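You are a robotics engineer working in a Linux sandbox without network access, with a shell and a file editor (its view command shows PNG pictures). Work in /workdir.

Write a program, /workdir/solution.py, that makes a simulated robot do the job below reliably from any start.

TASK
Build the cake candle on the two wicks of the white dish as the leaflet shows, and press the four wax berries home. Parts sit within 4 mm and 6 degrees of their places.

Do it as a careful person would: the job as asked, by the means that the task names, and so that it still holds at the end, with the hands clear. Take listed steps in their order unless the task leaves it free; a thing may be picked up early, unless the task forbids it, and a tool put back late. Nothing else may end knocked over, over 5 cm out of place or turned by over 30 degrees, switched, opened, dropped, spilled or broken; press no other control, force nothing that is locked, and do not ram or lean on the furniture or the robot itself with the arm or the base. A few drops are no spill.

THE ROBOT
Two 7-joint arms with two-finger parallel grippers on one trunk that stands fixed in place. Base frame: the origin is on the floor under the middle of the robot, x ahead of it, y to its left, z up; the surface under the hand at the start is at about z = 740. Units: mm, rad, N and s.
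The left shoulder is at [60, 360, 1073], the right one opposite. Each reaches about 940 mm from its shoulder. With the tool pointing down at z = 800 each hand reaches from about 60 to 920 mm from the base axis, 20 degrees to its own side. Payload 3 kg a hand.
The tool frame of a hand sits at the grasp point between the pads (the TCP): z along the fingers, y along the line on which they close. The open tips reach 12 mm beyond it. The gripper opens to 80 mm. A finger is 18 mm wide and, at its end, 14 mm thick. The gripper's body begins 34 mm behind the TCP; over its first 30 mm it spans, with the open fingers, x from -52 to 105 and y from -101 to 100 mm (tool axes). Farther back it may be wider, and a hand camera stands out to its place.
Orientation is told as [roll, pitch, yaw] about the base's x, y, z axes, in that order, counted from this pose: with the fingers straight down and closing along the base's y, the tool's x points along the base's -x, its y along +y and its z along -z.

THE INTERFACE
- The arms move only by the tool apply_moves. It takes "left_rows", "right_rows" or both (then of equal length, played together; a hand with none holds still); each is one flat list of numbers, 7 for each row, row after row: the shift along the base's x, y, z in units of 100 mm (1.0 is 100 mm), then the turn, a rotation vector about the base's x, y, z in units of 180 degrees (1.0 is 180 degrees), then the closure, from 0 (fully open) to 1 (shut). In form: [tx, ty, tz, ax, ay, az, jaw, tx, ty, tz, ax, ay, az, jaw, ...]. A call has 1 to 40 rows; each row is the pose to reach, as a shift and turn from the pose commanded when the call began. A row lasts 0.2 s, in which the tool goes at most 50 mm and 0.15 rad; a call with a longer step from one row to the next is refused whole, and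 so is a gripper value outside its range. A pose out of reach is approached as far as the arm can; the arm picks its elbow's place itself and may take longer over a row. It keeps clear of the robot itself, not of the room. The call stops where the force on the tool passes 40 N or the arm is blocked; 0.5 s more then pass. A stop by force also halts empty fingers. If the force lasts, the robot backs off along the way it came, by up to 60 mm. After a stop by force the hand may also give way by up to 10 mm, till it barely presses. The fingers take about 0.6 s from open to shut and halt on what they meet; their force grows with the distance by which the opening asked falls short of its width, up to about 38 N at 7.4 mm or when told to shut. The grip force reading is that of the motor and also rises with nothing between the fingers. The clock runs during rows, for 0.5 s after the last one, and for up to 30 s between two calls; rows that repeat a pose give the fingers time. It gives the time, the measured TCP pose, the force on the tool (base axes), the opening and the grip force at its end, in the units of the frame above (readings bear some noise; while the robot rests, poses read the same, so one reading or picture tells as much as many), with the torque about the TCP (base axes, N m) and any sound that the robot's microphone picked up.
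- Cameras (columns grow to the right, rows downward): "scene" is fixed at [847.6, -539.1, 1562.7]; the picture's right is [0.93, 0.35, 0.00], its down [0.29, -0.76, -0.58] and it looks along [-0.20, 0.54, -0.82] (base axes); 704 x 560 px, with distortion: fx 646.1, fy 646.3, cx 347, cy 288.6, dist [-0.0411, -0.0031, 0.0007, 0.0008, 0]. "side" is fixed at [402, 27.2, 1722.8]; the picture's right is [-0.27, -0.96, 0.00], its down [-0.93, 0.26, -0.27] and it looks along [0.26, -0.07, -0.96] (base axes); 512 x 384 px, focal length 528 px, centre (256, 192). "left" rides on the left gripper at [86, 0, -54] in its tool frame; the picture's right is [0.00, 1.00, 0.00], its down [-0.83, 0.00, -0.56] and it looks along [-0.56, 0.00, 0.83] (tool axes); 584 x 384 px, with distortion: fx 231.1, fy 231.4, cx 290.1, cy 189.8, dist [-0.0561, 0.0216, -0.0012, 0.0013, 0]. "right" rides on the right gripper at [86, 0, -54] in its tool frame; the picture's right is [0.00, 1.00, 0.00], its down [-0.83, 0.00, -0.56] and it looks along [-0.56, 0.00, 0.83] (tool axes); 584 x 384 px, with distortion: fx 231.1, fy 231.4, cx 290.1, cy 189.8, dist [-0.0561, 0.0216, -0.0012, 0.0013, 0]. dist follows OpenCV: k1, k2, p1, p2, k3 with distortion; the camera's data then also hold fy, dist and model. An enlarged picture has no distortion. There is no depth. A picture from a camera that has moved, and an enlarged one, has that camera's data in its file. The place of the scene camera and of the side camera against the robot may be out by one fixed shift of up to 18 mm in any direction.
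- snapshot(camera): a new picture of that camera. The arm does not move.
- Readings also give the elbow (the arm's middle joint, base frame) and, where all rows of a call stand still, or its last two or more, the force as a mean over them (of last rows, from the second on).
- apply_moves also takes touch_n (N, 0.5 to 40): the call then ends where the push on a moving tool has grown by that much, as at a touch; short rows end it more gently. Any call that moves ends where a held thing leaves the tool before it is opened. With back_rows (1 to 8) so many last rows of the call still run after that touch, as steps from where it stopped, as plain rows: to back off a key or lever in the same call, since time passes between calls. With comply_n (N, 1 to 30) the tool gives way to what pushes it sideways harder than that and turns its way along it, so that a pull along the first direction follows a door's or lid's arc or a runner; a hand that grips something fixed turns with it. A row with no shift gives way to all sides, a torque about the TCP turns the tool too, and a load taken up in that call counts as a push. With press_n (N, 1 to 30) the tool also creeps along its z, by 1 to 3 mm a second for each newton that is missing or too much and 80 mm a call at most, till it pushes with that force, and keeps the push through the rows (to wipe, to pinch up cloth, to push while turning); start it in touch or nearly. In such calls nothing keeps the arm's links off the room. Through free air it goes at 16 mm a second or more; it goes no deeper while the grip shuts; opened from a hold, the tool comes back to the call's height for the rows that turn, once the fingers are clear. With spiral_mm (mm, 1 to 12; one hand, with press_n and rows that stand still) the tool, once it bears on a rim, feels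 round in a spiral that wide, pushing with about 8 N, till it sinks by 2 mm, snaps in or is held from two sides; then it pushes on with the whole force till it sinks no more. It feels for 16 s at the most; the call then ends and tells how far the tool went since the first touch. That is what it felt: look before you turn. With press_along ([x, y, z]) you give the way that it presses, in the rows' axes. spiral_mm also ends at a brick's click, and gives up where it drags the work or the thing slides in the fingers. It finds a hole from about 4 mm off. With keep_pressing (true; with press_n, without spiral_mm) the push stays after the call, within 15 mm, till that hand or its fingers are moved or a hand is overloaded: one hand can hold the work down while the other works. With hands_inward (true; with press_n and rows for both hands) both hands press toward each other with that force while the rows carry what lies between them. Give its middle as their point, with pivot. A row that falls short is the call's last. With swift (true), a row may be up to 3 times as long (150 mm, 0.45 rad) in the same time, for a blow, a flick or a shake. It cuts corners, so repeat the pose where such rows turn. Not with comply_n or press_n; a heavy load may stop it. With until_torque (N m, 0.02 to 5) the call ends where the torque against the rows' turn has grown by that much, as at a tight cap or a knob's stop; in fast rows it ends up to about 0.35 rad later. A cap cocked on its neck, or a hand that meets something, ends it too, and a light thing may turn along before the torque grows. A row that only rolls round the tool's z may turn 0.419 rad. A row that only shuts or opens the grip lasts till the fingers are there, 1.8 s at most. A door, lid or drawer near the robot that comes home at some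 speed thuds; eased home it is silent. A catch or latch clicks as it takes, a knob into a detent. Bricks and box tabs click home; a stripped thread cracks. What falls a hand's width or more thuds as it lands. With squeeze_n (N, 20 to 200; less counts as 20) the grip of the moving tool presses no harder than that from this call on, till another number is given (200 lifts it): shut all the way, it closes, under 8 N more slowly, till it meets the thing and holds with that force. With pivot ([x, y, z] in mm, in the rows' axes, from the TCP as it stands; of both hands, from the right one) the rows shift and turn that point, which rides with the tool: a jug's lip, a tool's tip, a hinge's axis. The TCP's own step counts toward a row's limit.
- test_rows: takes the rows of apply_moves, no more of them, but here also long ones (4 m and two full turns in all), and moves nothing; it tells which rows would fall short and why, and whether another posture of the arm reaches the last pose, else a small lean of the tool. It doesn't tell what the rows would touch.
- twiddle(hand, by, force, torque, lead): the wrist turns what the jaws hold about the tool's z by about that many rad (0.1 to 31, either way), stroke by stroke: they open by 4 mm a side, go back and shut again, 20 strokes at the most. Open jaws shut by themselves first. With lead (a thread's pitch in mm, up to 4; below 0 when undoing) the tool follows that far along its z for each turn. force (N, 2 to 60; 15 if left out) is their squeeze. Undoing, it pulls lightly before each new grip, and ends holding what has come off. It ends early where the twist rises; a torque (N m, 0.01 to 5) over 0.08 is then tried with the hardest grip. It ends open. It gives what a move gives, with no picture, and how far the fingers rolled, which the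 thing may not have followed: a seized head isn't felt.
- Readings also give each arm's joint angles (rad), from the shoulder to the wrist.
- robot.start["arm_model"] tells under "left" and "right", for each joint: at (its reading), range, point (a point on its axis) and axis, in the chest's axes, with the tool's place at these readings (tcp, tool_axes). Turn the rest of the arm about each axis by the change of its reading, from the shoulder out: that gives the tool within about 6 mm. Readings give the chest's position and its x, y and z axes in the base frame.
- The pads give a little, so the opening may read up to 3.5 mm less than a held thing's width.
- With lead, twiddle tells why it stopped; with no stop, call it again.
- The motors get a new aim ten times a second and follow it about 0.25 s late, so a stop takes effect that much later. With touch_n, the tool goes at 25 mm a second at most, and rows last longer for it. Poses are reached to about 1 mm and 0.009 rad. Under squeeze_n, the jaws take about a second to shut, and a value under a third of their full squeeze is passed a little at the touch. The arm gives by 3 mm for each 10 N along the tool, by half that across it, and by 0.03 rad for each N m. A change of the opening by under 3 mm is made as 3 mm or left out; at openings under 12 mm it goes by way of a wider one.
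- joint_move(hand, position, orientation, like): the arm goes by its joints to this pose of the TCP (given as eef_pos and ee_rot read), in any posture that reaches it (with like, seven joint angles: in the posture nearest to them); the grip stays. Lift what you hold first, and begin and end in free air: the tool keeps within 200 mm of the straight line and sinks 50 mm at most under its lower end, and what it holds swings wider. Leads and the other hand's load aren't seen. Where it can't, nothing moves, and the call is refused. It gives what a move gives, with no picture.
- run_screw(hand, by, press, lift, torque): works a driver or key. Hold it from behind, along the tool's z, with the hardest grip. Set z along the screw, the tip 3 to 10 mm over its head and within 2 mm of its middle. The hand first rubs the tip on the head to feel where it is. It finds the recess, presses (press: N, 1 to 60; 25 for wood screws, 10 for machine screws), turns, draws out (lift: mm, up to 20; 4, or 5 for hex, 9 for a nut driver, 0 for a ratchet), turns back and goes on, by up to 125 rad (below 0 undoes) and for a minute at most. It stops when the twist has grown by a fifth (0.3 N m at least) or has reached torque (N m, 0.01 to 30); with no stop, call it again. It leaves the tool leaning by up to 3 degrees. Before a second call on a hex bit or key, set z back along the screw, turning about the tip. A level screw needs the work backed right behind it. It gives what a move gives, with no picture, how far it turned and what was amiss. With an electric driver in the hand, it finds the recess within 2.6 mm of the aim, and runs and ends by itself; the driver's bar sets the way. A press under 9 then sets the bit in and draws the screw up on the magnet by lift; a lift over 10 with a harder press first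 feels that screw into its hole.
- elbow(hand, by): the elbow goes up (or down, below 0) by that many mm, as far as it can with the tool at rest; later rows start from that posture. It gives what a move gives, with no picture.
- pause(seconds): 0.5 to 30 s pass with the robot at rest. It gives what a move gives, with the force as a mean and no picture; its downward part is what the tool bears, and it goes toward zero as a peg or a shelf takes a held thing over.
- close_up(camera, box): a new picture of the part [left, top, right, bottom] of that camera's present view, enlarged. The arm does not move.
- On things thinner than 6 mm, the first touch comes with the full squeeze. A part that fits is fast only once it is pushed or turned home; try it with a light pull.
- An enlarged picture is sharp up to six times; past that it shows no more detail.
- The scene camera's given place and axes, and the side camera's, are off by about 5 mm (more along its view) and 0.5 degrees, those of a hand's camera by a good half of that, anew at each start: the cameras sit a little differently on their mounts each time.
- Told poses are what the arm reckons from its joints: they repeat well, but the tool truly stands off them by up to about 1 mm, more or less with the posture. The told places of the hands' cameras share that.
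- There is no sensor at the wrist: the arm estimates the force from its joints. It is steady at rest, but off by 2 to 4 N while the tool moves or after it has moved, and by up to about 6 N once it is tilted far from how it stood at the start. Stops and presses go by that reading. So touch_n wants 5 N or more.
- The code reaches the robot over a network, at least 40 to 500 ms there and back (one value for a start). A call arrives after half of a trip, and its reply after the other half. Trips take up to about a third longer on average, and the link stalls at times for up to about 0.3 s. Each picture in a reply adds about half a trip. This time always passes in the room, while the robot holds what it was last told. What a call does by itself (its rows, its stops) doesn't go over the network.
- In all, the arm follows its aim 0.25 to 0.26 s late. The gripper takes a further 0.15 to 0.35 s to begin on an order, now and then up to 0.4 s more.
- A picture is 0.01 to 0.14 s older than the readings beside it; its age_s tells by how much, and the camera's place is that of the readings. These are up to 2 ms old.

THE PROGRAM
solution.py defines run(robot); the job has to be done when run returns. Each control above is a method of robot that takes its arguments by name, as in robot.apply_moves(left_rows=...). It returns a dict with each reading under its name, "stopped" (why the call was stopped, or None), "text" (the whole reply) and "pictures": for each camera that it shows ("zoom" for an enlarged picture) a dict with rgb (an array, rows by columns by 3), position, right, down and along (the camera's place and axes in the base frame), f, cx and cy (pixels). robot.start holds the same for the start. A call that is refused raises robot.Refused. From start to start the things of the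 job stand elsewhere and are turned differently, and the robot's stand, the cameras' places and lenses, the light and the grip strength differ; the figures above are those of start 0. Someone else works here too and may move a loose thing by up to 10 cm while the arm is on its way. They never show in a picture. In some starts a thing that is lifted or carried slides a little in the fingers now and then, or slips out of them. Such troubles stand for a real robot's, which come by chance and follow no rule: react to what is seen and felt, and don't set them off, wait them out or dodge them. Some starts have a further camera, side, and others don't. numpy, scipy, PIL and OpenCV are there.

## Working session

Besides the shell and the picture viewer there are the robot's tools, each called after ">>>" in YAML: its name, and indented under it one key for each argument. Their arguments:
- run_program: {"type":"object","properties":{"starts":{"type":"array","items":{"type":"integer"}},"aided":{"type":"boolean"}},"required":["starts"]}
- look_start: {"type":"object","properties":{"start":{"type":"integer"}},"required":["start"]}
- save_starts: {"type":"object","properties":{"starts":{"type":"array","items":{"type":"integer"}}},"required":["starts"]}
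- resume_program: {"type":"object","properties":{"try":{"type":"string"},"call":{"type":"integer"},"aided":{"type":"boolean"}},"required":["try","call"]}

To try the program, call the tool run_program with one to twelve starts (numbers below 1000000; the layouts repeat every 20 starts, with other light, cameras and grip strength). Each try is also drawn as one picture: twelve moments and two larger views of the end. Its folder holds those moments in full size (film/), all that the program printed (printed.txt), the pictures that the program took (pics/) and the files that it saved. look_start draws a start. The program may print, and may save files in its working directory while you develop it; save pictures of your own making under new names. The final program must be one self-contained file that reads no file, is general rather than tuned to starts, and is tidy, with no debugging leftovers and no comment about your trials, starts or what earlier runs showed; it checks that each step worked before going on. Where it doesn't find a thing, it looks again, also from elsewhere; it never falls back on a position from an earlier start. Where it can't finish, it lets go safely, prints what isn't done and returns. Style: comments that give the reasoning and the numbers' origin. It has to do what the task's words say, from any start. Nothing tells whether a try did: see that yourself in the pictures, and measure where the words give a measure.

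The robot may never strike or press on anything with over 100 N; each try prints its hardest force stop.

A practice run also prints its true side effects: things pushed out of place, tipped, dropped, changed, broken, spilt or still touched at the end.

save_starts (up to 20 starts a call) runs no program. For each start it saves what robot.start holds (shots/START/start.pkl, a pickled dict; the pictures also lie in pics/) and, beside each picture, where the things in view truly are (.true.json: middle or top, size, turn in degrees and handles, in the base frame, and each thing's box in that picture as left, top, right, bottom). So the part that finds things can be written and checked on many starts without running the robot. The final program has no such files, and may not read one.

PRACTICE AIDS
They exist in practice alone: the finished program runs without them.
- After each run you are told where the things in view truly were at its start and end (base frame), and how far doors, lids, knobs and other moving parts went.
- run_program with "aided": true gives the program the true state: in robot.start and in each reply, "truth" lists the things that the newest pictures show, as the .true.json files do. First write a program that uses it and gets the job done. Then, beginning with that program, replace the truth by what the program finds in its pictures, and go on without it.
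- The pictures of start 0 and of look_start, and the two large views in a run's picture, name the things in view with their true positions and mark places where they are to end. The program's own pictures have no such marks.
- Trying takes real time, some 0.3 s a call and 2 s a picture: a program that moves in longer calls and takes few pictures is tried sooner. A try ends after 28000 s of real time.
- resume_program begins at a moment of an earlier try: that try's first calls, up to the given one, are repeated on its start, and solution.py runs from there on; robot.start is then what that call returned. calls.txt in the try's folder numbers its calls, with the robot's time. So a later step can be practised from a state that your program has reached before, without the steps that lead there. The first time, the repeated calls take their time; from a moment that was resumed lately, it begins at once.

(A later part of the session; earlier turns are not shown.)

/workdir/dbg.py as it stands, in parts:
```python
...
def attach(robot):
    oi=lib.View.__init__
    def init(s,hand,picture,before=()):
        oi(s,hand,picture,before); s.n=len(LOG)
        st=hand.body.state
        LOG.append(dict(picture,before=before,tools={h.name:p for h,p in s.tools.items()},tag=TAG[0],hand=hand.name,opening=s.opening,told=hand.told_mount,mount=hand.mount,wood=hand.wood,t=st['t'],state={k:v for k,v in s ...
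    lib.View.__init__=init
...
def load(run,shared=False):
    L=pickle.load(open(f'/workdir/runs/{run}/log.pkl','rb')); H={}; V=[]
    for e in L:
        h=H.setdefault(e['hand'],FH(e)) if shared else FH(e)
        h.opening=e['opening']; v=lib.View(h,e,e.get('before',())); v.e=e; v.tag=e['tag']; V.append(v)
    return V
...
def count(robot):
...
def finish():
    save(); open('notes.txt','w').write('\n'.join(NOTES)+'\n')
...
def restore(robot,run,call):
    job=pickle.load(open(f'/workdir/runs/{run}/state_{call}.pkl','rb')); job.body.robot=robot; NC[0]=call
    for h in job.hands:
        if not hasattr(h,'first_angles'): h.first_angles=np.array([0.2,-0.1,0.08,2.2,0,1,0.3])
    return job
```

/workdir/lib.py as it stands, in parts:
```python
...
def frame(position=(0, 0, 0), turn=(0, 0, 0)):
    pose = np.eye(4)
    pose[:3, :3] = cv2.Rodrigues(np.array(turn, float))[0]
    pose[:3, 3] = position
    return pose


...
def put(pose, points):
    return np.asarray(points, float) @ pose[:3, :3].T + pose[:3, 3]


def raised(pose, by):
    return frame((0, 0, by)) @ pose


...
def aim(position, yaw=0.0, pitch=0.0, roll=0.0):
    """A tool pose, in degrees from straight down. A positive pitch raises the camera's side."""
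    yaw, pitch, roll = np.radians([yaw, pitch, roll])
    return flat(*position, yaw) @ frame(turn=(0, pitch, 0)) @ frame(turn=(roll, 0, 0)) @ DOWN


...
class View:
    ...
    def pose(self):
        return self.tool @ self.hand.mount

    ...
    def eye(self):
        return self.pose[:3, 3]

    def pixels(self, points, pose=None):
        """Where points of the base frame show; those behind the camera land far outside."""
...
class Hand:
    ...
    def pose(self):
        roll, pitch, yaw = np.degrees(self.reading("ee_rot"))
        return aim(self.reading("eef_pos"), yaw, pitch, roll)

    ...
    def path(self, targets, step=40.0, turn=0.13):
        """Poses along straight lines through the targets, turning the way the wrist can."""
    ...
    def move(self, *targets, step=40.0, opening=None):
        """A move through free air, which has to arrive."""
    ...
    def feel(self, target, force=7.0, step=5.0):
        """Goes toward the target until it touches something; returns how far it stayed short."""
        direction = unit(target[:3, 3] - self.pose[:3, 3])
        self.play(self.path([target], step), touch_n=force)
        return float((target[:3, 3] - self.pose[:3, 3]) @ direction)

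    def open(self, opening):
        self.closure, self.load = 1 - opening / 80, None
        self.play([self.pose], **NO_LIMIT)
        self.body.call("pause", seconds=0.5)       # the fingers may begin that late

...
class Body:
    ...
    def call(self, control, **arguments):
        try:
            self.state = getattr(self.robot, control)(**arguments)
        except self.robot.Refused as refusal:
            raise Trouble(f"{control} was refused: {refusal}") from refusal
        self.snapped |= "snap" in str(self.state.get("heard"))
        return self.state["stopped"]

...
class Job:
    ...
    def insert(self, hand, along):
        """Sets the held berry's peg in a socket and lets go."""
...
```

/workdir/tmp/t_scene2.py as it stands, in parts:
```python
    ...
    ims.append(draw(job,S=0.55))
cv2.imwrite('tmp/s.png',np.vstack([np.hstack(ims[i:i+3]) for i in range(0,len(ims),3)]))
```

>>> resume_program:
  try: "037_start69"
  call: 736

```text
start 69: the program ran to its end; ended at 969 s after 60 calls; force stops 0; side effects: cc berry0 is still touched; picture: runs/039_start69/film.png
truly, at the start (base frame, mm): wicked cake dish middle [528.0, -181.0, 787.0], turned -89.0 degrees; brown wax sponge middle [669.0, 235.0, 747.0], turned 25.0 degrees; wax cream layer middle [509.0, 44.0, 745.0], turned -104.0 degrees; pink wax sponge middle [408.0, -193.0, 747.0], turned 85.0 degrees; wax cream layer middle [502.0, 187.0, 745.0], turned 7.0 degrees; yellow wax sponge middle [506.0, 266.0, 747.0], turned 0.0 degrees; green wax icing middle [638.0, -43.0, 746.0], turned 80.0 degrees; wax strawberry middle [704.0, -160.0, 750.0], turned -1.0 degrees; wax blackberry middle [810.0, 145.0, 749.0], turned -90.0 degrees; wax blackberry middle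 [802.0, -27.0, 749.0], turned -82.0 degrees; wax strawberry middle [739.0, -82.0, 750.0], turned -91.0 degrees; unwicked tin middle [620.0, -358.0, 753.0], turned -90.0 degrees; unwicked tin middle [712.0, -358.0, 753.0], turned -90.0 degrees; red tape gun middle [604.0, 375.0, 769.0], turned 0.0 degrees; unwicked tin middle [620.0, -450.0, 753.0], turned -90.0 degrees; unwicked tin middle [712.0, -450.0, 753.0], turned -90.0 degrees
truly, at the end (base frame, mm): wicked cake dish middle [529.0, -179.0, 787.0], turned -89.0 degrees; brown wax sponge middle [529.0, -178.0, 756.0], turned -89.0 degrees; wax cream layer middle [530.0, -179.0, 768.0], turned -89.0 degrees; pink wax sponge middle [530.0, -179.0, 780.0], turned 91.0 degrees; wax cream layer middle [530.0, -180.0, 792.0], turned 91.0 degrees; yellow wax sponge middle [530.0, -179.0, 804.0], turned 91.0 degrees; green wax icing middle [530.0, -179.0, 816.0], turned 91.0 degrees; wax strawberry middle [532.0, -226.0, 874.0], turned -133.0 degrees; wax blackberry middle [530.0, -166.0, 827.0], turned -73.0 degrees; wax blackberry middle [530.0, -192.0, 827.0], turned -103.0 degrees; wax strawberry middle [739.0, -82.0, 750.0], turned -91.0 degrees; unwicked tin middle [620.0, -358.0, 753.0], turned -90.0 degrees; unwicked tin middle [712.0, -358.0, 753.0], turned -90.0 degrees; unwicked tin middle [620.0, -450.0, 753.0], turned -90.0 degrees; unwicked tin middle [712.0, -450.0, 753.0], turned -90.0 degrees; red tape gun middle [604.0, 375.0, 769.0], turned 0.0 degrees
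truly, parts that move: brown carton right bottom flap turns from 90 (shut) to 0 (open) degrees: -0 at the start, -0 to -0 on the way, -0 at the end; brown carton back bottom flap turns from 90 (shut) to 0 (open) degrees: 0 at the start, 0 to 0 on the way, 0 at the end; brown carton right wall turns from 90 (shut) to 0 (open) degrees: 2 at the start, 2 to 2 on the way, 2 at the end; brown carton right top flap turns from 90 (shut) to 0 (open) degrees: -0 at the start, -0 to -0 on the way, -0 at the end
mount err [-1.12  0.88 -4.93] [ 0.23 -0.23 -0.08]
look [-2.3  -0.58  0.  ] [ 531.  -181.5  879.9] [ 0.    0.21  0.36  2.38 -0.24  0.59 -1.04] place [ 532.89 -228.5   830.18] [ 0.02 -1.    0.  ]
(-25, 0, 45) [-2.31 -0.84  0.  ] (np.float64(0.5512941866547968), np.float64(0.005297749693186936)) [-0.03  0.19  0.35  2.4  -0.23  0.58 -1.09]
(0, 0, 45) [-2.56 -0.78  0.  ] (np.float64(1.0537334376377083), np.float64(0.004730055742948117)) [-0.06  0.17  0.33  2.43 -0.22  0.56 -1.13]
(0, 0, 25) [-2.2  -0.81  0.  ] (np.float64(0.7222167677645568), np.float64(0.007065118637823994)) [-0.05  0.22  0.32  2.43 -0.26  0.51 -1.11]
(0, 0, 16) [-2.22 -0.44  0.  ] (np.float64(1.02239410943298), np.float64(0.004814459633107713)) [-0.04  0.24  0.31  2.43 -0.28  0.49 -1.09]
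(0, 8, 16) [-2.26 -0.71  0.  ] (np.float64(0.7153621285397269), np.float64(0.003689697061746443)) [-0.04  0.26  0.3   2.4  -0.28  0.5  -1.09]
(0, -8, 16) [-2.45 -0.58  0.  ] (np.float64(0.22982682107792687), np.float64(0.00330582328498148)) [-0.04  0.23  0.31  2.45 -0.28  0.48 -1.09]
(0, 0, 16) [-1.93 -0.51  0.  ] (np.float64(0.6734693976331614), np.float64(0.006452385996264133)) [-0.04  0.24  0.3   2.43 -0.28  0.5  -1.08]
(0, 0, 45) [-2.62 -0.72  0.  ] (np.float64(0.8886830042491939), np.float64(0.00510932178495437)) [-0.06  0.17  0.33  2.43 -0.22  0.56 -1.14]
```

```bash
cd /workdir && cat > tmp/t69.py <<'E'
import sys; sys.path.insert(0,'/workdir')
from lib import *
import dbg,pickle
V=dbg.load('039_start69'); job=pickle.load(open('runs/037_start69/state_736.pkl','rb'))
print([l for l in open('runs/039_start69/notes.txt') if 'inspect' in l])
ims=[]
for k in (0,1,2,8,11):
    v=V[k]; im=v.rgb[...,::-1].copy()
    if k>=2:
        for z in (0,12,23,32):
            p=v.pixels(put(v.tool,(0,0,z))); cv2.drawMarker(im,tuple(int(c) for c in p),(255,255,0),0,14,1)
    ims.append(cv2.resize(im,(int(im.shape[1]*380/im.shape[0]),380)))
cv2.imwrite('tmp/s.png',np.vstack([np.pad(r,((0,0),(0,1750-r.shape[1]),(0,0))) for r in (np.hstack(ims[:3]),np.hstack(ims[3:]))]))
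E
python tmp/t69.py
```

```text
['2 c748 inspect [0.21 -0.52 6.16] [-0.06 -0.06 5.80] [0.06 -0.02 -1.00] [-1.02 0.28 22.6] 0.97\n']
```

View /workdir/tmp/s.png

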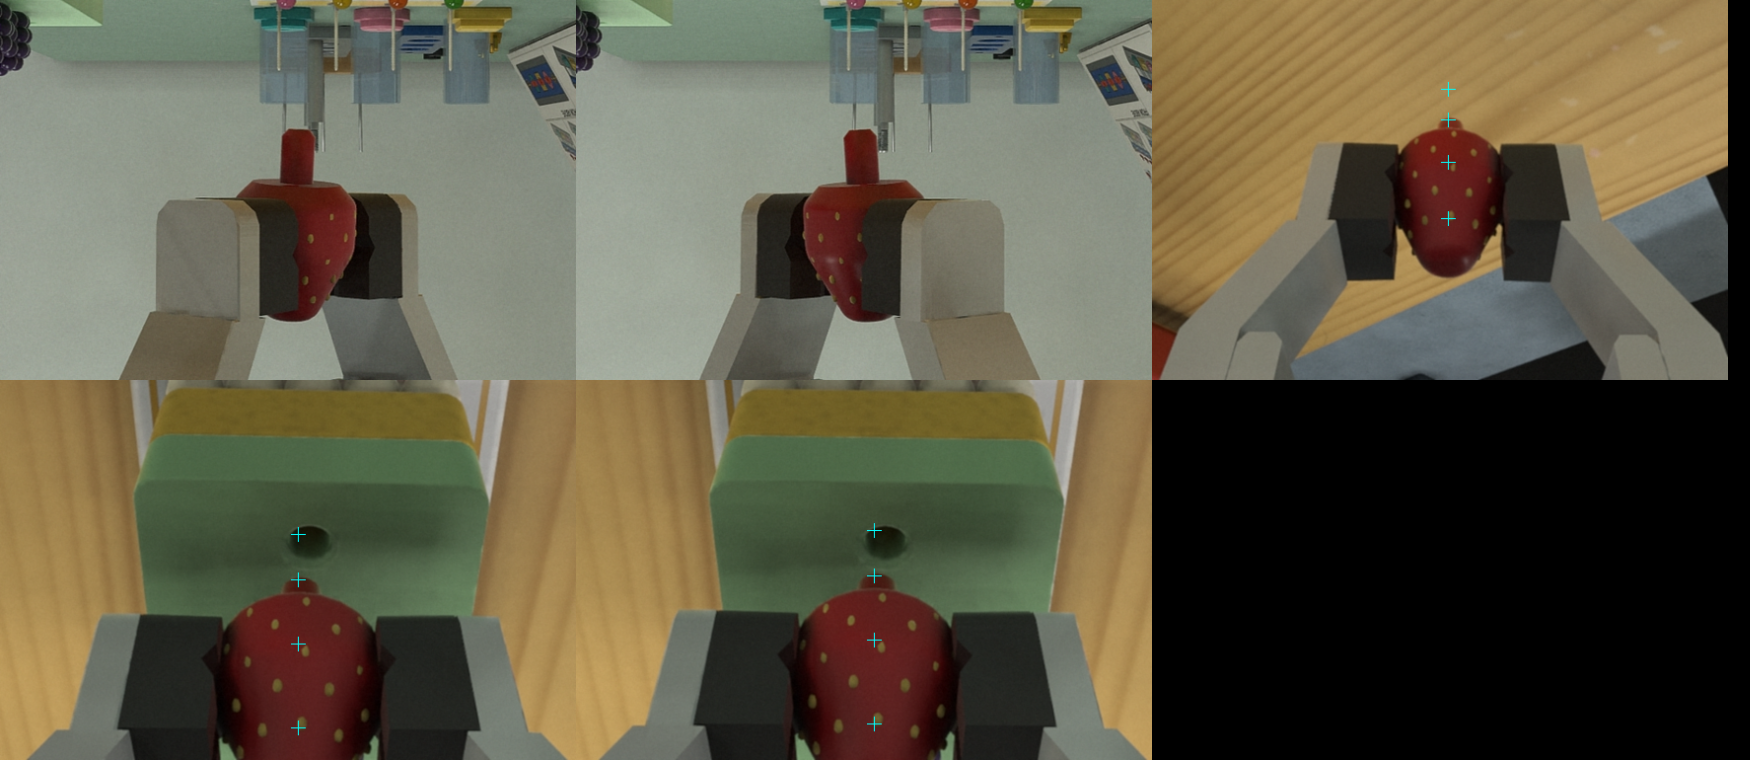

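```bash
cd /workdir && cat > solution.py <<'E'
import sys; sys.path.insert(0,'/workdir')
from lib import *
import dbg
np.set_printoptions(precision=2,suppress=True,linewidth=200)
def run(robot):
    dbg.attach(robot); dbg.count(robot); job=dbg.restore(robot,'037_start69',736)
    hand=job.hands[1]
    T=aim((532,-226,900),-89)
    hand.move(raised(hand.pose,20),T)
    f=lambda v:'('+' '.join(f'{x:.1f}' for x in v)+')'
    def step(d,n=1):
        rows=[]
        for k in range(n): rows+=[*(np.array(d,float)*(k+1)/n/100),0,0,0,1.0]
        job.body.call('apply_moves',right_rows=[float(x) for x in rows])
    for ax in (0,1):
        p0=hand.pose[:3,3]; out=[]
        for sgn,n in((1,6),(-1,12),(1,6)):
            for _ in range(n): step(np.eye(3)[ax]*0.4*sgn); out.append((hand.pose[:3,3]-p0)[ax])
        print('axis',ax,f(out))
    for start in((20,20,10),(-20,20,10),(-20,-20,10),(20,-20,10)):
        hand.move(frame(start)@T); out=[]
        for z in (0,-6,-12,-18,-24,-30):
            hand.move(raised(T,z),step=3 if z else 10); out.append(f(hand.pose[:3,3]-raised(T,z)[:3,3]))
        print('staged',start,*out)
        hand.move(frame(start)@T); out=[]
        for z in range(6):
            hand.move(T,step=10); out.append(f(hand.pose[:3,3]-T[:3,3]))
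        hand.feel(raised(T,-15),6,1.5)
        print('settle',start,*out,'feel',f(hand.pose[:3,3]-raised(T,-15)[:3,3]))
    dbg.finish()
E
```

```text
(no output)
```

>>> resume_program:
  try: "037_start69"
  call: 736

```text
start 69: the program ran to its end; ended at 1028 s after 110 calls; force stops 0; side effects: cc berry0 is still touched; picture: runs/040_start69/film.png
truly, at the start (base frame, mm): wicked cake dish middle [528.0, -181.0, 787.0], turned -89.0 degrees; brown wax sponge middle [669.0, 235.0, 747.0], turned 25.0 degrees; wax cream layer middle [509.0, 44.0, 745.0], turned -104.0 degrees; pink wax sponge middle [408.0, -193.0, 747.0], turned 85.0 degrees; wax cream layer middle [502.0, 187.0, 745.0], turned 7.0 degrees; yellow wax sponge middle [506.0, 266.0, 747.0], turned 0.0 degrees; green wax icing middle [638.0, -43.0, 746.0], turned 80.0 degrees; wax strawberry middle [704.0, -160.0, 750.0], turned -1.0 degrees; wax blackberry middle [810.0, 145.0, 749.0], turned -90.0 degrees; wax blackberry middle [802.0, -27.0, 749.0], turned -82.0 degrees; wax strawberry middle [739.0, -82.0, 750.0], turned -91.0 degrees; unwicked tin middle [620.0, -358.0, 753.0], turned -90.0 degrees; unwicked tin middle [712.0, -358.0, 753.0], turned -90.0 degrees; red tape gun middle [604.0, 375.0, 769.0], turned 0.0 degrees; unwicked tin middle [620.0, -450.0, 753.0], turned -90.0 degrees; unwicked tin middle [712.0, -450.0, 753.0], turned -90.0 degrees
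truly, at the end (base frame, mm): wicked cake dish middle [529.0, -179.0, 787.0], turned -89.0 degrees; brown wax sponge middle [529.0, -178.0, 756.0], turned -89.0 degrees; wax cream layer middle [530.0, -179.0, 768.0], turned -89.0 degrees; pink wax sponge middle [530.0, -179.0, 780.0], turned 91.0 degrees; wax cream layer middle [530.0, -180.0, 792.0], turned 91.0 degrees; yellow wax sponge middle [530.0, -179.0, 804.0], turned 91.0 degrees; green wax icing middle [530.0, -179.0, 816.0], turned 91.0 degrees; wax strawberry middle [532.0, -226.0, 877.0], turned 46.0 degrees; wax blackberry middle [530.0, -166.0, 827.0], turned -73.0 degrees; wax blackberry middle [530.0, -192.0, 827.0], turned -103.0 degrees; wax strawberry middle [739.0, -82.0, 750.0], turned -91.0 degrees; berry block middle [740.0, 35.0, 748.0], turned -90.0 degrees; unwicked tin middle [620.0, -358.0, 753.0], turned -90.0 degrees; unwicked tin middle [712.0, -358.0, 753.0], turned -90.0 degrees; unwicked tin middle [620.0, -450.0, 753.0], turned -90.0 degrees; cake candle leaflet middle [950.0, 23.0, 873.0], turned -93.0 degrees
axis 0 (0.1 0.0 0.8 1.1 1.2 1.2 1.2 1.2 1.2 -0.1 -0.1 -0.1 -0.1 -1.5 -1.4 -1.4 -2.7 -2.7 -2.7 -1.4 -2.1 -2.1 -0.3 -0.4)
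axis 1 (0.0 0.0 0.9 0.8 1.7 2.2 1.7 1.8 0.9 0.9 0.5 0.5 -0.8 -0.8 -1.2 -2.2 -2.1 -2.1 -2.1 -2.1 -2.1 -1.0 -1.1 -0.3)
staged (20, 20, 10) (0.6 -0.5 -0.1) (-0.2 -0.3 -0.4) (-0.2 -0.2 0.0) (-0.3 0.0 0.0) (0.3 0.1 -0.1) (0.3 0.2 0.3)
settle (20, 20, 10) (0.4 -0.3 0.2) (0.3 -0.2 0.1) (-0.6 0.6 0.0) (0.2 -0.4 -0.1) (-0.5 0.5 0.0) (-0.1 0.0 0.2) feel (0.4 -0.5 -0.5)
staged (-20, 20, 10) (0.7 0.0 0.6) (-0.1 0.3 0.2) (-0.3 0.3 0.0) (-0.4 -0.5 -0.8) (0.7 0.3 1.2) (-0.2 -0.6 -0.4)
settle (-20, 20, 10) (0.2 -0.3 0.0) (0.2 -0.3 -0.1) (-0.7 0.4 -0.2) (0.0 -0.3 -0.3) (0.8 0.6 1.1) (-0.4 -0.7 -0.8) feel (0.3 0.4 -0.1)
staged (-20, -20, 10) (0.4 0.2 0.3) (-0.5 -0.2 0.6) (0.2 -0.3 -0.4) (-0.1 -0.1 0.3) (0.1 0.1 0.3) (-0.1 -0.1 -0.8)
settle (-20, -20, 10) (0.4 0.7 -0.9) (-0.3 0.0 0.5) (0.1 -0.1 0.4) (-0.1 -0.2 -0.6) (0.0 0.0 -0.2) (-0.1 -0.1 -0.2) feel (0.2 0.2 0.3)
staged (20, -20, 10) (-0.1 -1.1 0.1) (-0.1 0.5 0.0) (0.2 0.1 -0.2) (0.2 0.3 0.3) (-0.7 -0.3 -0.2) (0.4 -0.7 -0.1)
settle (20, -20, 10) (0.2 0.2 -0.4) (-0.7 -0.5 -0.2) (0.3 0.6 -0.2) (0.3 0.6 0.0) (0.3 -1.2 0.8) (-0.6 -0.2 -0.4) feel (0.0 0.4 0.0)
```

```bash
cd /workdir && ls && wc -l src/*.py && cat build.sh res.sh && cat src/a_base.py src/c_hand.py
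```

```text
__pycache__
build.sh
dbg.py
geo.py
lib.py
pics
plib.py
res.sh
runs
shots
solution.py
src
start0
tmp
  155 src/a_base.py
  118 src/b_view.py
  226 src/c_hand.py
  196 src/d_fit.py
  203 src/e_find.py
  104 src/f_scene.py
  670 src/g_job.py
 1672 total
#!/bin/bash
cd /workdir; cat src/[a-z]_*.py > lib.py
#!/bin/bash
# res.sh RUN CALL 'python body'
cd /workdir; ./build.sh; python - "$@" <<'PY'
import sys
s=open('tmp/resume_tpl.py').read().replace('RUN',sys.argv[1]).replace('CALL',sys.argv[2]).replace('BODY',sys.argv[3] if len(sys.argv)>3 else 'job.work()')
open('solution.py','w').write(s)
PY
"""Builds the cake candle: six wax layers on the dish's two wicks, then four berries.

Plan
  1. Both hand cameras survey the table; the same pictures calibrate their mounts.
  2. Each layer is taken across its width, measured in the hand and lowered over the wicks.
  3. The berries lie on their sides. A hand takes one across its body, stands it on the other
     hand's fingers, takes it again from the tip, sets the peg in its socket and presses it home.
Every step is checked by sight or feel and is tried again when it did not work.

Units are mm, N and rad (degrees where a name or comment says so). A pose is a 4 x 4 matrix.
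"""
from contextlib import suppress
from dataclasses import dataclass
from functools import cache, cached_property
from itertools import combinations, islice, product

import cv2
import numpy as np
from scipy import ndimage
from scipy.optimize import least_squares
from scipy.spatial import KDTree
from scipy.spatial.transform import Rotation

# ---------------------------------------------------------------------------------------------
# The parts. Sizes were measured in enlarged pictures from several sides.
# ---------------------------------------------------------------------------------------------
TABLE = 740.0
ORDER = ("brown", "cream", "pink", "cream", "yellow", "green")    # the leaflet's steps 2 to 7
THICKNESS = {"brown": 14.0, "cream": 10.0, "pink": 14.0, "yellow": 14.0, "green": 11.0}
LAYER = (120.0, 50.0)
DISH = (162.0, 88.0)
DISH_TOP = 9.0
WICKS = (-30.0, 30.0)                  # along the dish; the layers' holes lie alike
WICK_TOP = 95.0
BLOCK = (172.0, 34.0, 16.0)            # the wooden berry block, only ever an obstacle here
BLOCK_PITCH = 44.0                     # from one of its four holes to the next
LEAFLET = (420.0, 193.0, 265.0)        # wide, deep and high
# The leaflet's step 8, with each socket's place along the icing.
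SOCKETS = ((-13.0, "blackberry"), (13.0, "blackberry"), (-48.0, "strawberry"), (48.0, "strawberry"))
# A berry's radius along its axis, from the middle of its thick part (0) toward the tip.
BASE = -8.0                            # its flat base, from which the peg sticks out
PEG_END = BASE - 8.8
PEG = [(PEG_END, 1.8), (PEG_END + 1, 2.7), (BASE + 1, 2.7)]
PROFILE = {
    "blackberry": [(BASE, 7.2), (-5.5, 8.6), (-0.7, 9.2), (4, 8.6), (8.5, 6.4), (11.7, 2.0)],
    "strawberry": [(BASE, 7.3), (-4.7, 10.1), (-1, 10.25), (3, 9.8), (7, 7.9), (12.5, 4.9), (14.3, 3.2), (15, 1.0)],
}

# Colours as (log R/G, log B/G, log G), less those of the table's wood in the same picture:
# that takes out the colour cast and the exposure. Each is a middle and a half range.
COLOUR = {
    "brown": ((0.19, 0.29, -0.80), (0.14, 0.21, 0.60)),
    "pink": ((0.27, 0.60, -0.15), (0.14, 0.16, 0.60)),
    "yellow": ((-0.02, -0.36, 0.10), (0.12, 0.21, 0.55)),
    "green": ((-0.43, 0.20, 0.15), (0.12, 0.11, 0.60)),
    "white": ((-0.18, 0.45, 0.35), (0.10, 0.15, 0.50)),
    "wood": ((0.01, 0.05, -0.20), (0.10, 0.24, 0.75)),
    "pad": ((-0.18, 0.40, -1.55), (0.22, 0.30, 0.85)),       # the black finger pads
    "mat": ((-0.35, 0.38, -0.15), (0.09, 0.11, 0.50)),     # the green table next to the wooden one
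}
WOOD_HUE = np.array([0.17, -0.51])     # the wood's own log R/G and log B/G in white light

HANDS = ("left", "right")
UP = np.array([0.0, 0.0, 1.0])
inv = np.linalg.inv
norm = np.linalg.norm


class Trouble(Exception):
    """A step did not work out; it may be tried again."""


class NoRoom(Trouble):
    """No hand can get at a part where it lies."""


# ---------------------------------------------------------------------------------------------
# Geometry
# ---------------------------------------------------------------------------------------------
def unit(v):
    v = np.asarray(v, float)
    return v / np.maximum(norm(v, axis=-1, keepdims=True), 1e-9)


def across(v, axis):
    """The direction of v's part at right angles to the unit vector axis."""
    return unit(v - axis * np.dot(v, axis))


def wrap(angle, period=2 * np.pi):
    return (angle + period / 2) % period - period / 2


def frame(position=(0, 0, 0), turn=(0, 0, 0)):
    pose = np.eye(4)
    pose[:3, :3] = cv2.Rodrigues(np.array(turn, float))[0]
    pose[:3, 3] = position
    return pose


def flat(x, y, z, yaw):
    return frame((x, y, z), (0, 0, yaw))


def axes(position, x, z):
    """The pose with this z axis whose x axis comes closest to x."""
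    z = unit(z)
    x = across(np.asarray(x, float), z)
    pose = frame(position)
    pose[:3, :3] = np.c_[x, np.cross(z, x), z]
    return pose


def put(pose, points):
    return np.asarray(points, float) @ pose[:3, :3].T + pose[:3, 3]


def raised(pose, by):
    return frame((0, 0, by)) @ pose


def at_least(pose, z):
    return raised(pose, max(0.0, z - pose[2, 3]))


def yaw_of(pose):
    return np.arctan2(pose[1, 0], pose[0, 0])


def turn_of(pose):
    return Rotation.from_matrix(pose[:3, :3]).as_rotvec()


def gap(a, b):
    """Distance and angle between two poses."""
    return norm(a[:3, 3] - b[:3, 3]), norm(turn_of(inv(a) @ b))


DOWN = np.diag([-1.0, 1.0, -1.0, 1.0])


def aim(position, yaw=0.0, pitch=0.0, roll=0.0):
    """A tool pose, in degrees from straight down. A positive pitch raises the camera's side."""
    yaw, pitch, roll = np.radians([yaw, pitch, roll])
    return flat(*position, yaw) @ frame(turn=(0, pitch, 0)) @ frame(turn=(roll, 0, 0)) @ DOWN


def yaw_and_lean(pose):
    """Splits a tool's orientation into a yaw and a lean (a rotation vector) that turns with it."""
    axis = np.cross(-UP, pose[:3, 2])
    lean = unit(axis) * np.arctan2(norm(axis), -pose[2, 2])
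    yaw = yaw_of(frame(turn=-lean) @ pose @ DOWN)
    return yaw, put(flat(0, 0, 0, -yaw), lean)


# ---------------------------------------------------------------------------------------------
# The hands
# ---------------------------------------------------------------------------------------------
FINGER_TIP = 12.0                      # beyond the TCP
FINGER_HALF = 9.0                      # half a finger's width
NO_LIMIT = {"squeeze_n": 200}          # under a limit the jaws creep and may end 3 mm off the opening asked
SEEN_BOXES = 7                         # the first of hand_boxes, which its own camera sees


def hand_boxes(opening):
    """The hand as boxes (x, y and z ranges) in the tool frame, as the other hand's camera measured it."""
    finger = [((-9, 9), (0, 14.5), (-6, FINGER_TIP)), ((-10, 10), (6, 20), (-15, -6)), ((-11, 11), (8, 26), (-34, -15))]
    boxes = [(x, sorted(side * (opening / 2 + np.array(y))), z) for side in (1, -1) for x, y, z in finger]
    return np.array(boxes + [
        ((-19, 19), (-101, 101), (-100, -34)),                                             # palm
        ((-28, 28), (-101, 101), (-104, -66)), ((-33, 33), (-50, 50), (-106, -58)),        # its thicker back
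        ((-52, -29), (-17, 17), (-81, -44)),                                               # box on its back
        ((72, 105), (-14, 14), (-81, -47)), ((25, 90), (-14, 14), (-100, -72)),            # camera, stalk
        ((-45, 45), (-45, 45), (-240, -106)), ((-80, -40), (40, 80), (-140, -106))], float)    # wrist, knob


def corners(box, margin=0.0):
    return np.array(list(product(*(np.asarray(box) + (-margin, margin)))))


def around(point, radius):
    return point + corners([(-radius, radius)] * 3) * 0.75


class Hand:
    """One arm with its gripper and camera."""

    SHOULDER = np.array([60.0, 360.0, 1073.0])
    WRIST_RANGE = (-3.648, 2.077)      # of the last joint

    def __init__(self, body, name):
        self.body, self.name = body, name
        self.side = 1 if name == "left" else -1
        self.shoulder = self.SHOULDER * (1, self.side, 1)
        self.closure = 0.0
        self.load = None               # the Part that it holds, with its pose in the tool frame
        picture = body.robot.start["pictures"][name]
        self.told_mount = inv(self.pose) @ camera_pose(picture)
        self.mount = self.told_mount
        self.wood = None
        self.first_angles = self.reading("joint angles")
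        self.first_view = View(self, picture)

    def reading(self, key):
        return np.array(self.body.state[f"{self.name}_{key}"], float)

    @property
    def pose(self):
        roll, pitch, yaw = np.degrees(self.reading("ee_rot"))
        return aim(self.reading("eef_pos"), yaw, pitch, roll)

    @property
    def opening(self):
        return float(self.reading("gripper_width"))

    def posture(self, pose):
        """Spare reach, wrist bend and last joint angle at a pose, with the elbow up.

        From the arm's model: the wrist lies 207 behind the TCP and 88 aside; shoulder to elbow
        is 327 and elbow to wrist 393, and the forearm's axis is 0.21 rad steeper than that line.
        """
        z = pose[:3, 2]
        behind = pose[:3, 3] - 207 * z
        aside = across((self.shoulder - behind) * (1, 1, 0), z)
        for _ in range(4):
            line = behind + 88 * aside - self.shoulder
            length = norm(line)
            slope = np.arccos(np.clip((393 ** 2 + length ** 2 - 327 ** 2) / (2 * 393 * length), -1, 1)) + 0.21
            forearm = unit(line) * np.cos(slope) - across(UP, unit(line)) * np.sin(slope)
            aside = unit(aside - 2 * across(forearm, z))
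        middle = np.mean(self.WRIST_RANGE)
        last = self.side * np.arctan2(aside @ pose[:3, 1], aside @ pose[:3, 0])
        return 719 - length, np.arccos(forearm @ z), middle + wrap(last - middle)

    def strain(self, pose):
        """0 for an easy pose, about 1 at the arm's limits, infinite beyond them."""
        spare, bend, last = self.posture(pose)
        room = min(last - self.WRIST_RANGE[0], self.WRIST_RANGE[1] - last)
        if spare < 4 or room < 0.06 or bend < 0.1:
            return np.inf
        return max(0, 1 - spare / 40) + max(0, 1 - room / 0.5) + max(0, 1 - bend / 0.45)

    def full_yaw(self, pose, last):
        """The tool's yaw, counted on through full turns as the last joint's angle has it."""
        outward = pose[:2, 3] - self.shoulder[:2]
        expected = np.arctan2(outward[1], outward[0]) + self.side * last
        return expected + wrap(yaw_and_lean(pose)[0] - expected)

    def path(self, targets, step=40.0, turn=0.13):
        """Poses along straight lines through the targets, turning the way the wrist can."""
        poses, start = [], self.pose
        yaw, lean = self.full_yaw(start, self.reading("joint angles")[6]), yaw_and_lean(start)[1]
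        for end in targets:
            distance, angle = gap(start, end)
            new_yaw, new_lean = yaw_and_lean(end)
            new_yaw = yaw + wrap(new_yaw - yaw) if angle < 0.3 else self.full_yaw(end, self.posture(end)[2])
            count = int(max(distance / step, (abs(new_yaw - yaw) + norm(new_lean - lean)) / turn)) + 1
            for part in np.arange(1, count + 1) / count:
                position = start[:3, 3] + part * (end[:3, 3] - start[:3, 3])
                poses.append(flat(*position, yaw + part * (new_yaw - yaw)) @ frame(turn=lean + part * (new_lean - lean)) @ DOWN)
            start, yaw, lean = end, new_yaw, new_lean
        return poses

    def rows(self, poses):
        here, rows, last = self.pose, [], np.zeros(3)
        for pose in poses:
            turn = turn_of(pose @ inv(here))
            last = min(turn, turn - 2 * np.pi * unit(turn), key=lambda way: norm(way - last))    # on past half a turn
            rows += [*(pose[:3, 3] - here[:3, 3]) / 100, *last / np.pi, self.closure]
        return {f"{self.name}_rows": [float(value) for value in rows]}

    def play(self, poses, **options):
        """Runs through the poses, under half a turn to a call; returns why it stopped, or None."""
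        for first in range(0, len(poses), 22):
            stopped = self.body.call("apply_moves", **self.rows(poses[first:first + 22]), **options)
            if stopped:
                return stopped
        return None

    def can(self, *targets):
        """Whether the robot itself expects to get through these poses from where the hand is."""
        try:
            return "in reach" in self.body.robot.test_rows(**self.rows(self.path(targets, 150, 0.7)))["text"]
        except self.body.robot.Refused:
            return False

    def move(self, *targets, step=40.0, opening=None):
        """A move through free air, which has to arrive."""
        if opening is not None:
            self.closure = 1 - opening / 80
        poses = self.path(targets, step)
        stopped = self.play(poses, **({} if opening is None else NO_LIMIT))
        for _ in range(2):
            # The arm may stall where its wrist has to swing round, and a move out of a touch first unbends it.
            stalled = stopped and "blocked" in stopped and norm(self.reading("wrist_force")) < 10
            if stalled or not stopped and gap(self.pose, targets[-1])[0] > 2.5:
                reached = np.argmin([np.dot(gap(self.pose, pose), (1, 300)) for pose in poses])
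                stopped = self.play(self.path(poses[reached:], step))
        distance, angle = gap(self.pose, targets[-1])
        if stopped or distance > 4 or angle > 0.04:
            raise Trouble(f"the {self.name} hand fell short by {distance:.0f} mm and {angle:.2f} rad ({stopped})")

    def untwist(self):
        """Goes back to the start's posture. Left alone, the joints wander toward their limits."""
        if np.abs(self.reading("joint angles") - self.first_angles)[:5].max() > 0.8:
            with suppress(Trouble):
                self.body.call("joint_move", hand=self.name, position=self.reading("eef_pos").tolist(),
                               orientation=self.reading("ee_rot").tolist(), like=self.first_angles.tolist())
            note('untwist', self.name, self.reading("joint angles"), self.body.state["stopped"])

    def is_holding(self):
        """Jaws that lose what they hold shut to under 1 mm; a berry is the thinnest load."""
        return self.load is not None and self.opening > 12

    def settle(self, target, within=0.5):
        """Takes out what the joints' friction leaves of a move, up to about 1 mm."""
        for _ in range(3):
            distance, angle = gap(self.pose, target)
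            if distance < within and angle < 0.01:
                return
            self.move(target, step=15)

    def feel(self, target, force=7.0, step=5.0):
        """Goes toward the target until it touches something; returns how far it stayed short."""
        direction = unit(target[:3, 3] - self.pose[:3, 3])
        self.play(self.path([target], step), touch_n=force)
        return float((target[:3, 3] - self.pose[:3, 3]) @ direction)

    def open(self, opening):
        self.closure, self.load = 1 - opening / 80, None
        self.play([self.pose], **NO_LIMIT)
        self.body.call("pause", seconds=0.5)       # the fingers may begin that late

    def shut(self, force):
        self.closure = 1.0
        self.play([self.pose], squeeze_n=force)
        self.body.call("pause", seconds=0.5)

    def finger_tips(self):
        return [put(self.pose, corners(box, 1)) for box in hand_boxes(self.opening)[[0, 3]]]

    def snapshot(self):
        return View(self, self.body.robot.snapshot(camera=self.name)["pictures"][self.name])

    def close_up(self, points, before=()):
        """An enlarged picture of the part of the view that holds these points, with solids before them."""
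        whole = self.first_view
        pixels = whole.pixels(points, self.pose @ self.mount)
        middle, half = (pixels.max(0) + pixels.min(0)) / 2, np.maximum(np.ptp(pixels, axis=0) / 2 + 4, 32)
        low, high = np.maximum(middle - half, 0), np.minimum(middle + half, whole.size)
        if np.any(high - low < 16):
            raise Trouble(f"the {self.name} camera does not face what it should look at")
        reply = self.body.robot.close_up(camera=self.name, box=[int(v) for v in (*low, *high)])
        return View(self, reply["pictures"]["zoom"], before)

    def facing(self, point, distance, yaw, pitch):
        """The tool pose whose camera has the point in the middle of its picture."""
        pose = aim((0, 0, 0), yaw, pitch)
        return frame(point - put(pose @ self.mount, (0, 0, distance))) @ pose


class Body:
    """The robot with its latest readings."""

    def __init__(self, robot):
        self.robot, self.state, self.hands = robot, robot.start, []
        self.hands = [Hand(self, name) for name in HANDS]
        self.snapped = False           # whether the microphone has heard a snap since this was last reset

    def call(self, control, **arguments):
        try:
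            self.state = getattr(self.robot, control)(**arguments)
        except self.robot.Refused as refusal:
            raise Trouble(f"{control} was refused: {refusal}") from refusal
        self.snapped |= "snap" in str(self.state.get("heard"))
        return self.state["stopped"]

    def other(self, hand):
        return self.hands[1 - self.hands.index(hand)]
```

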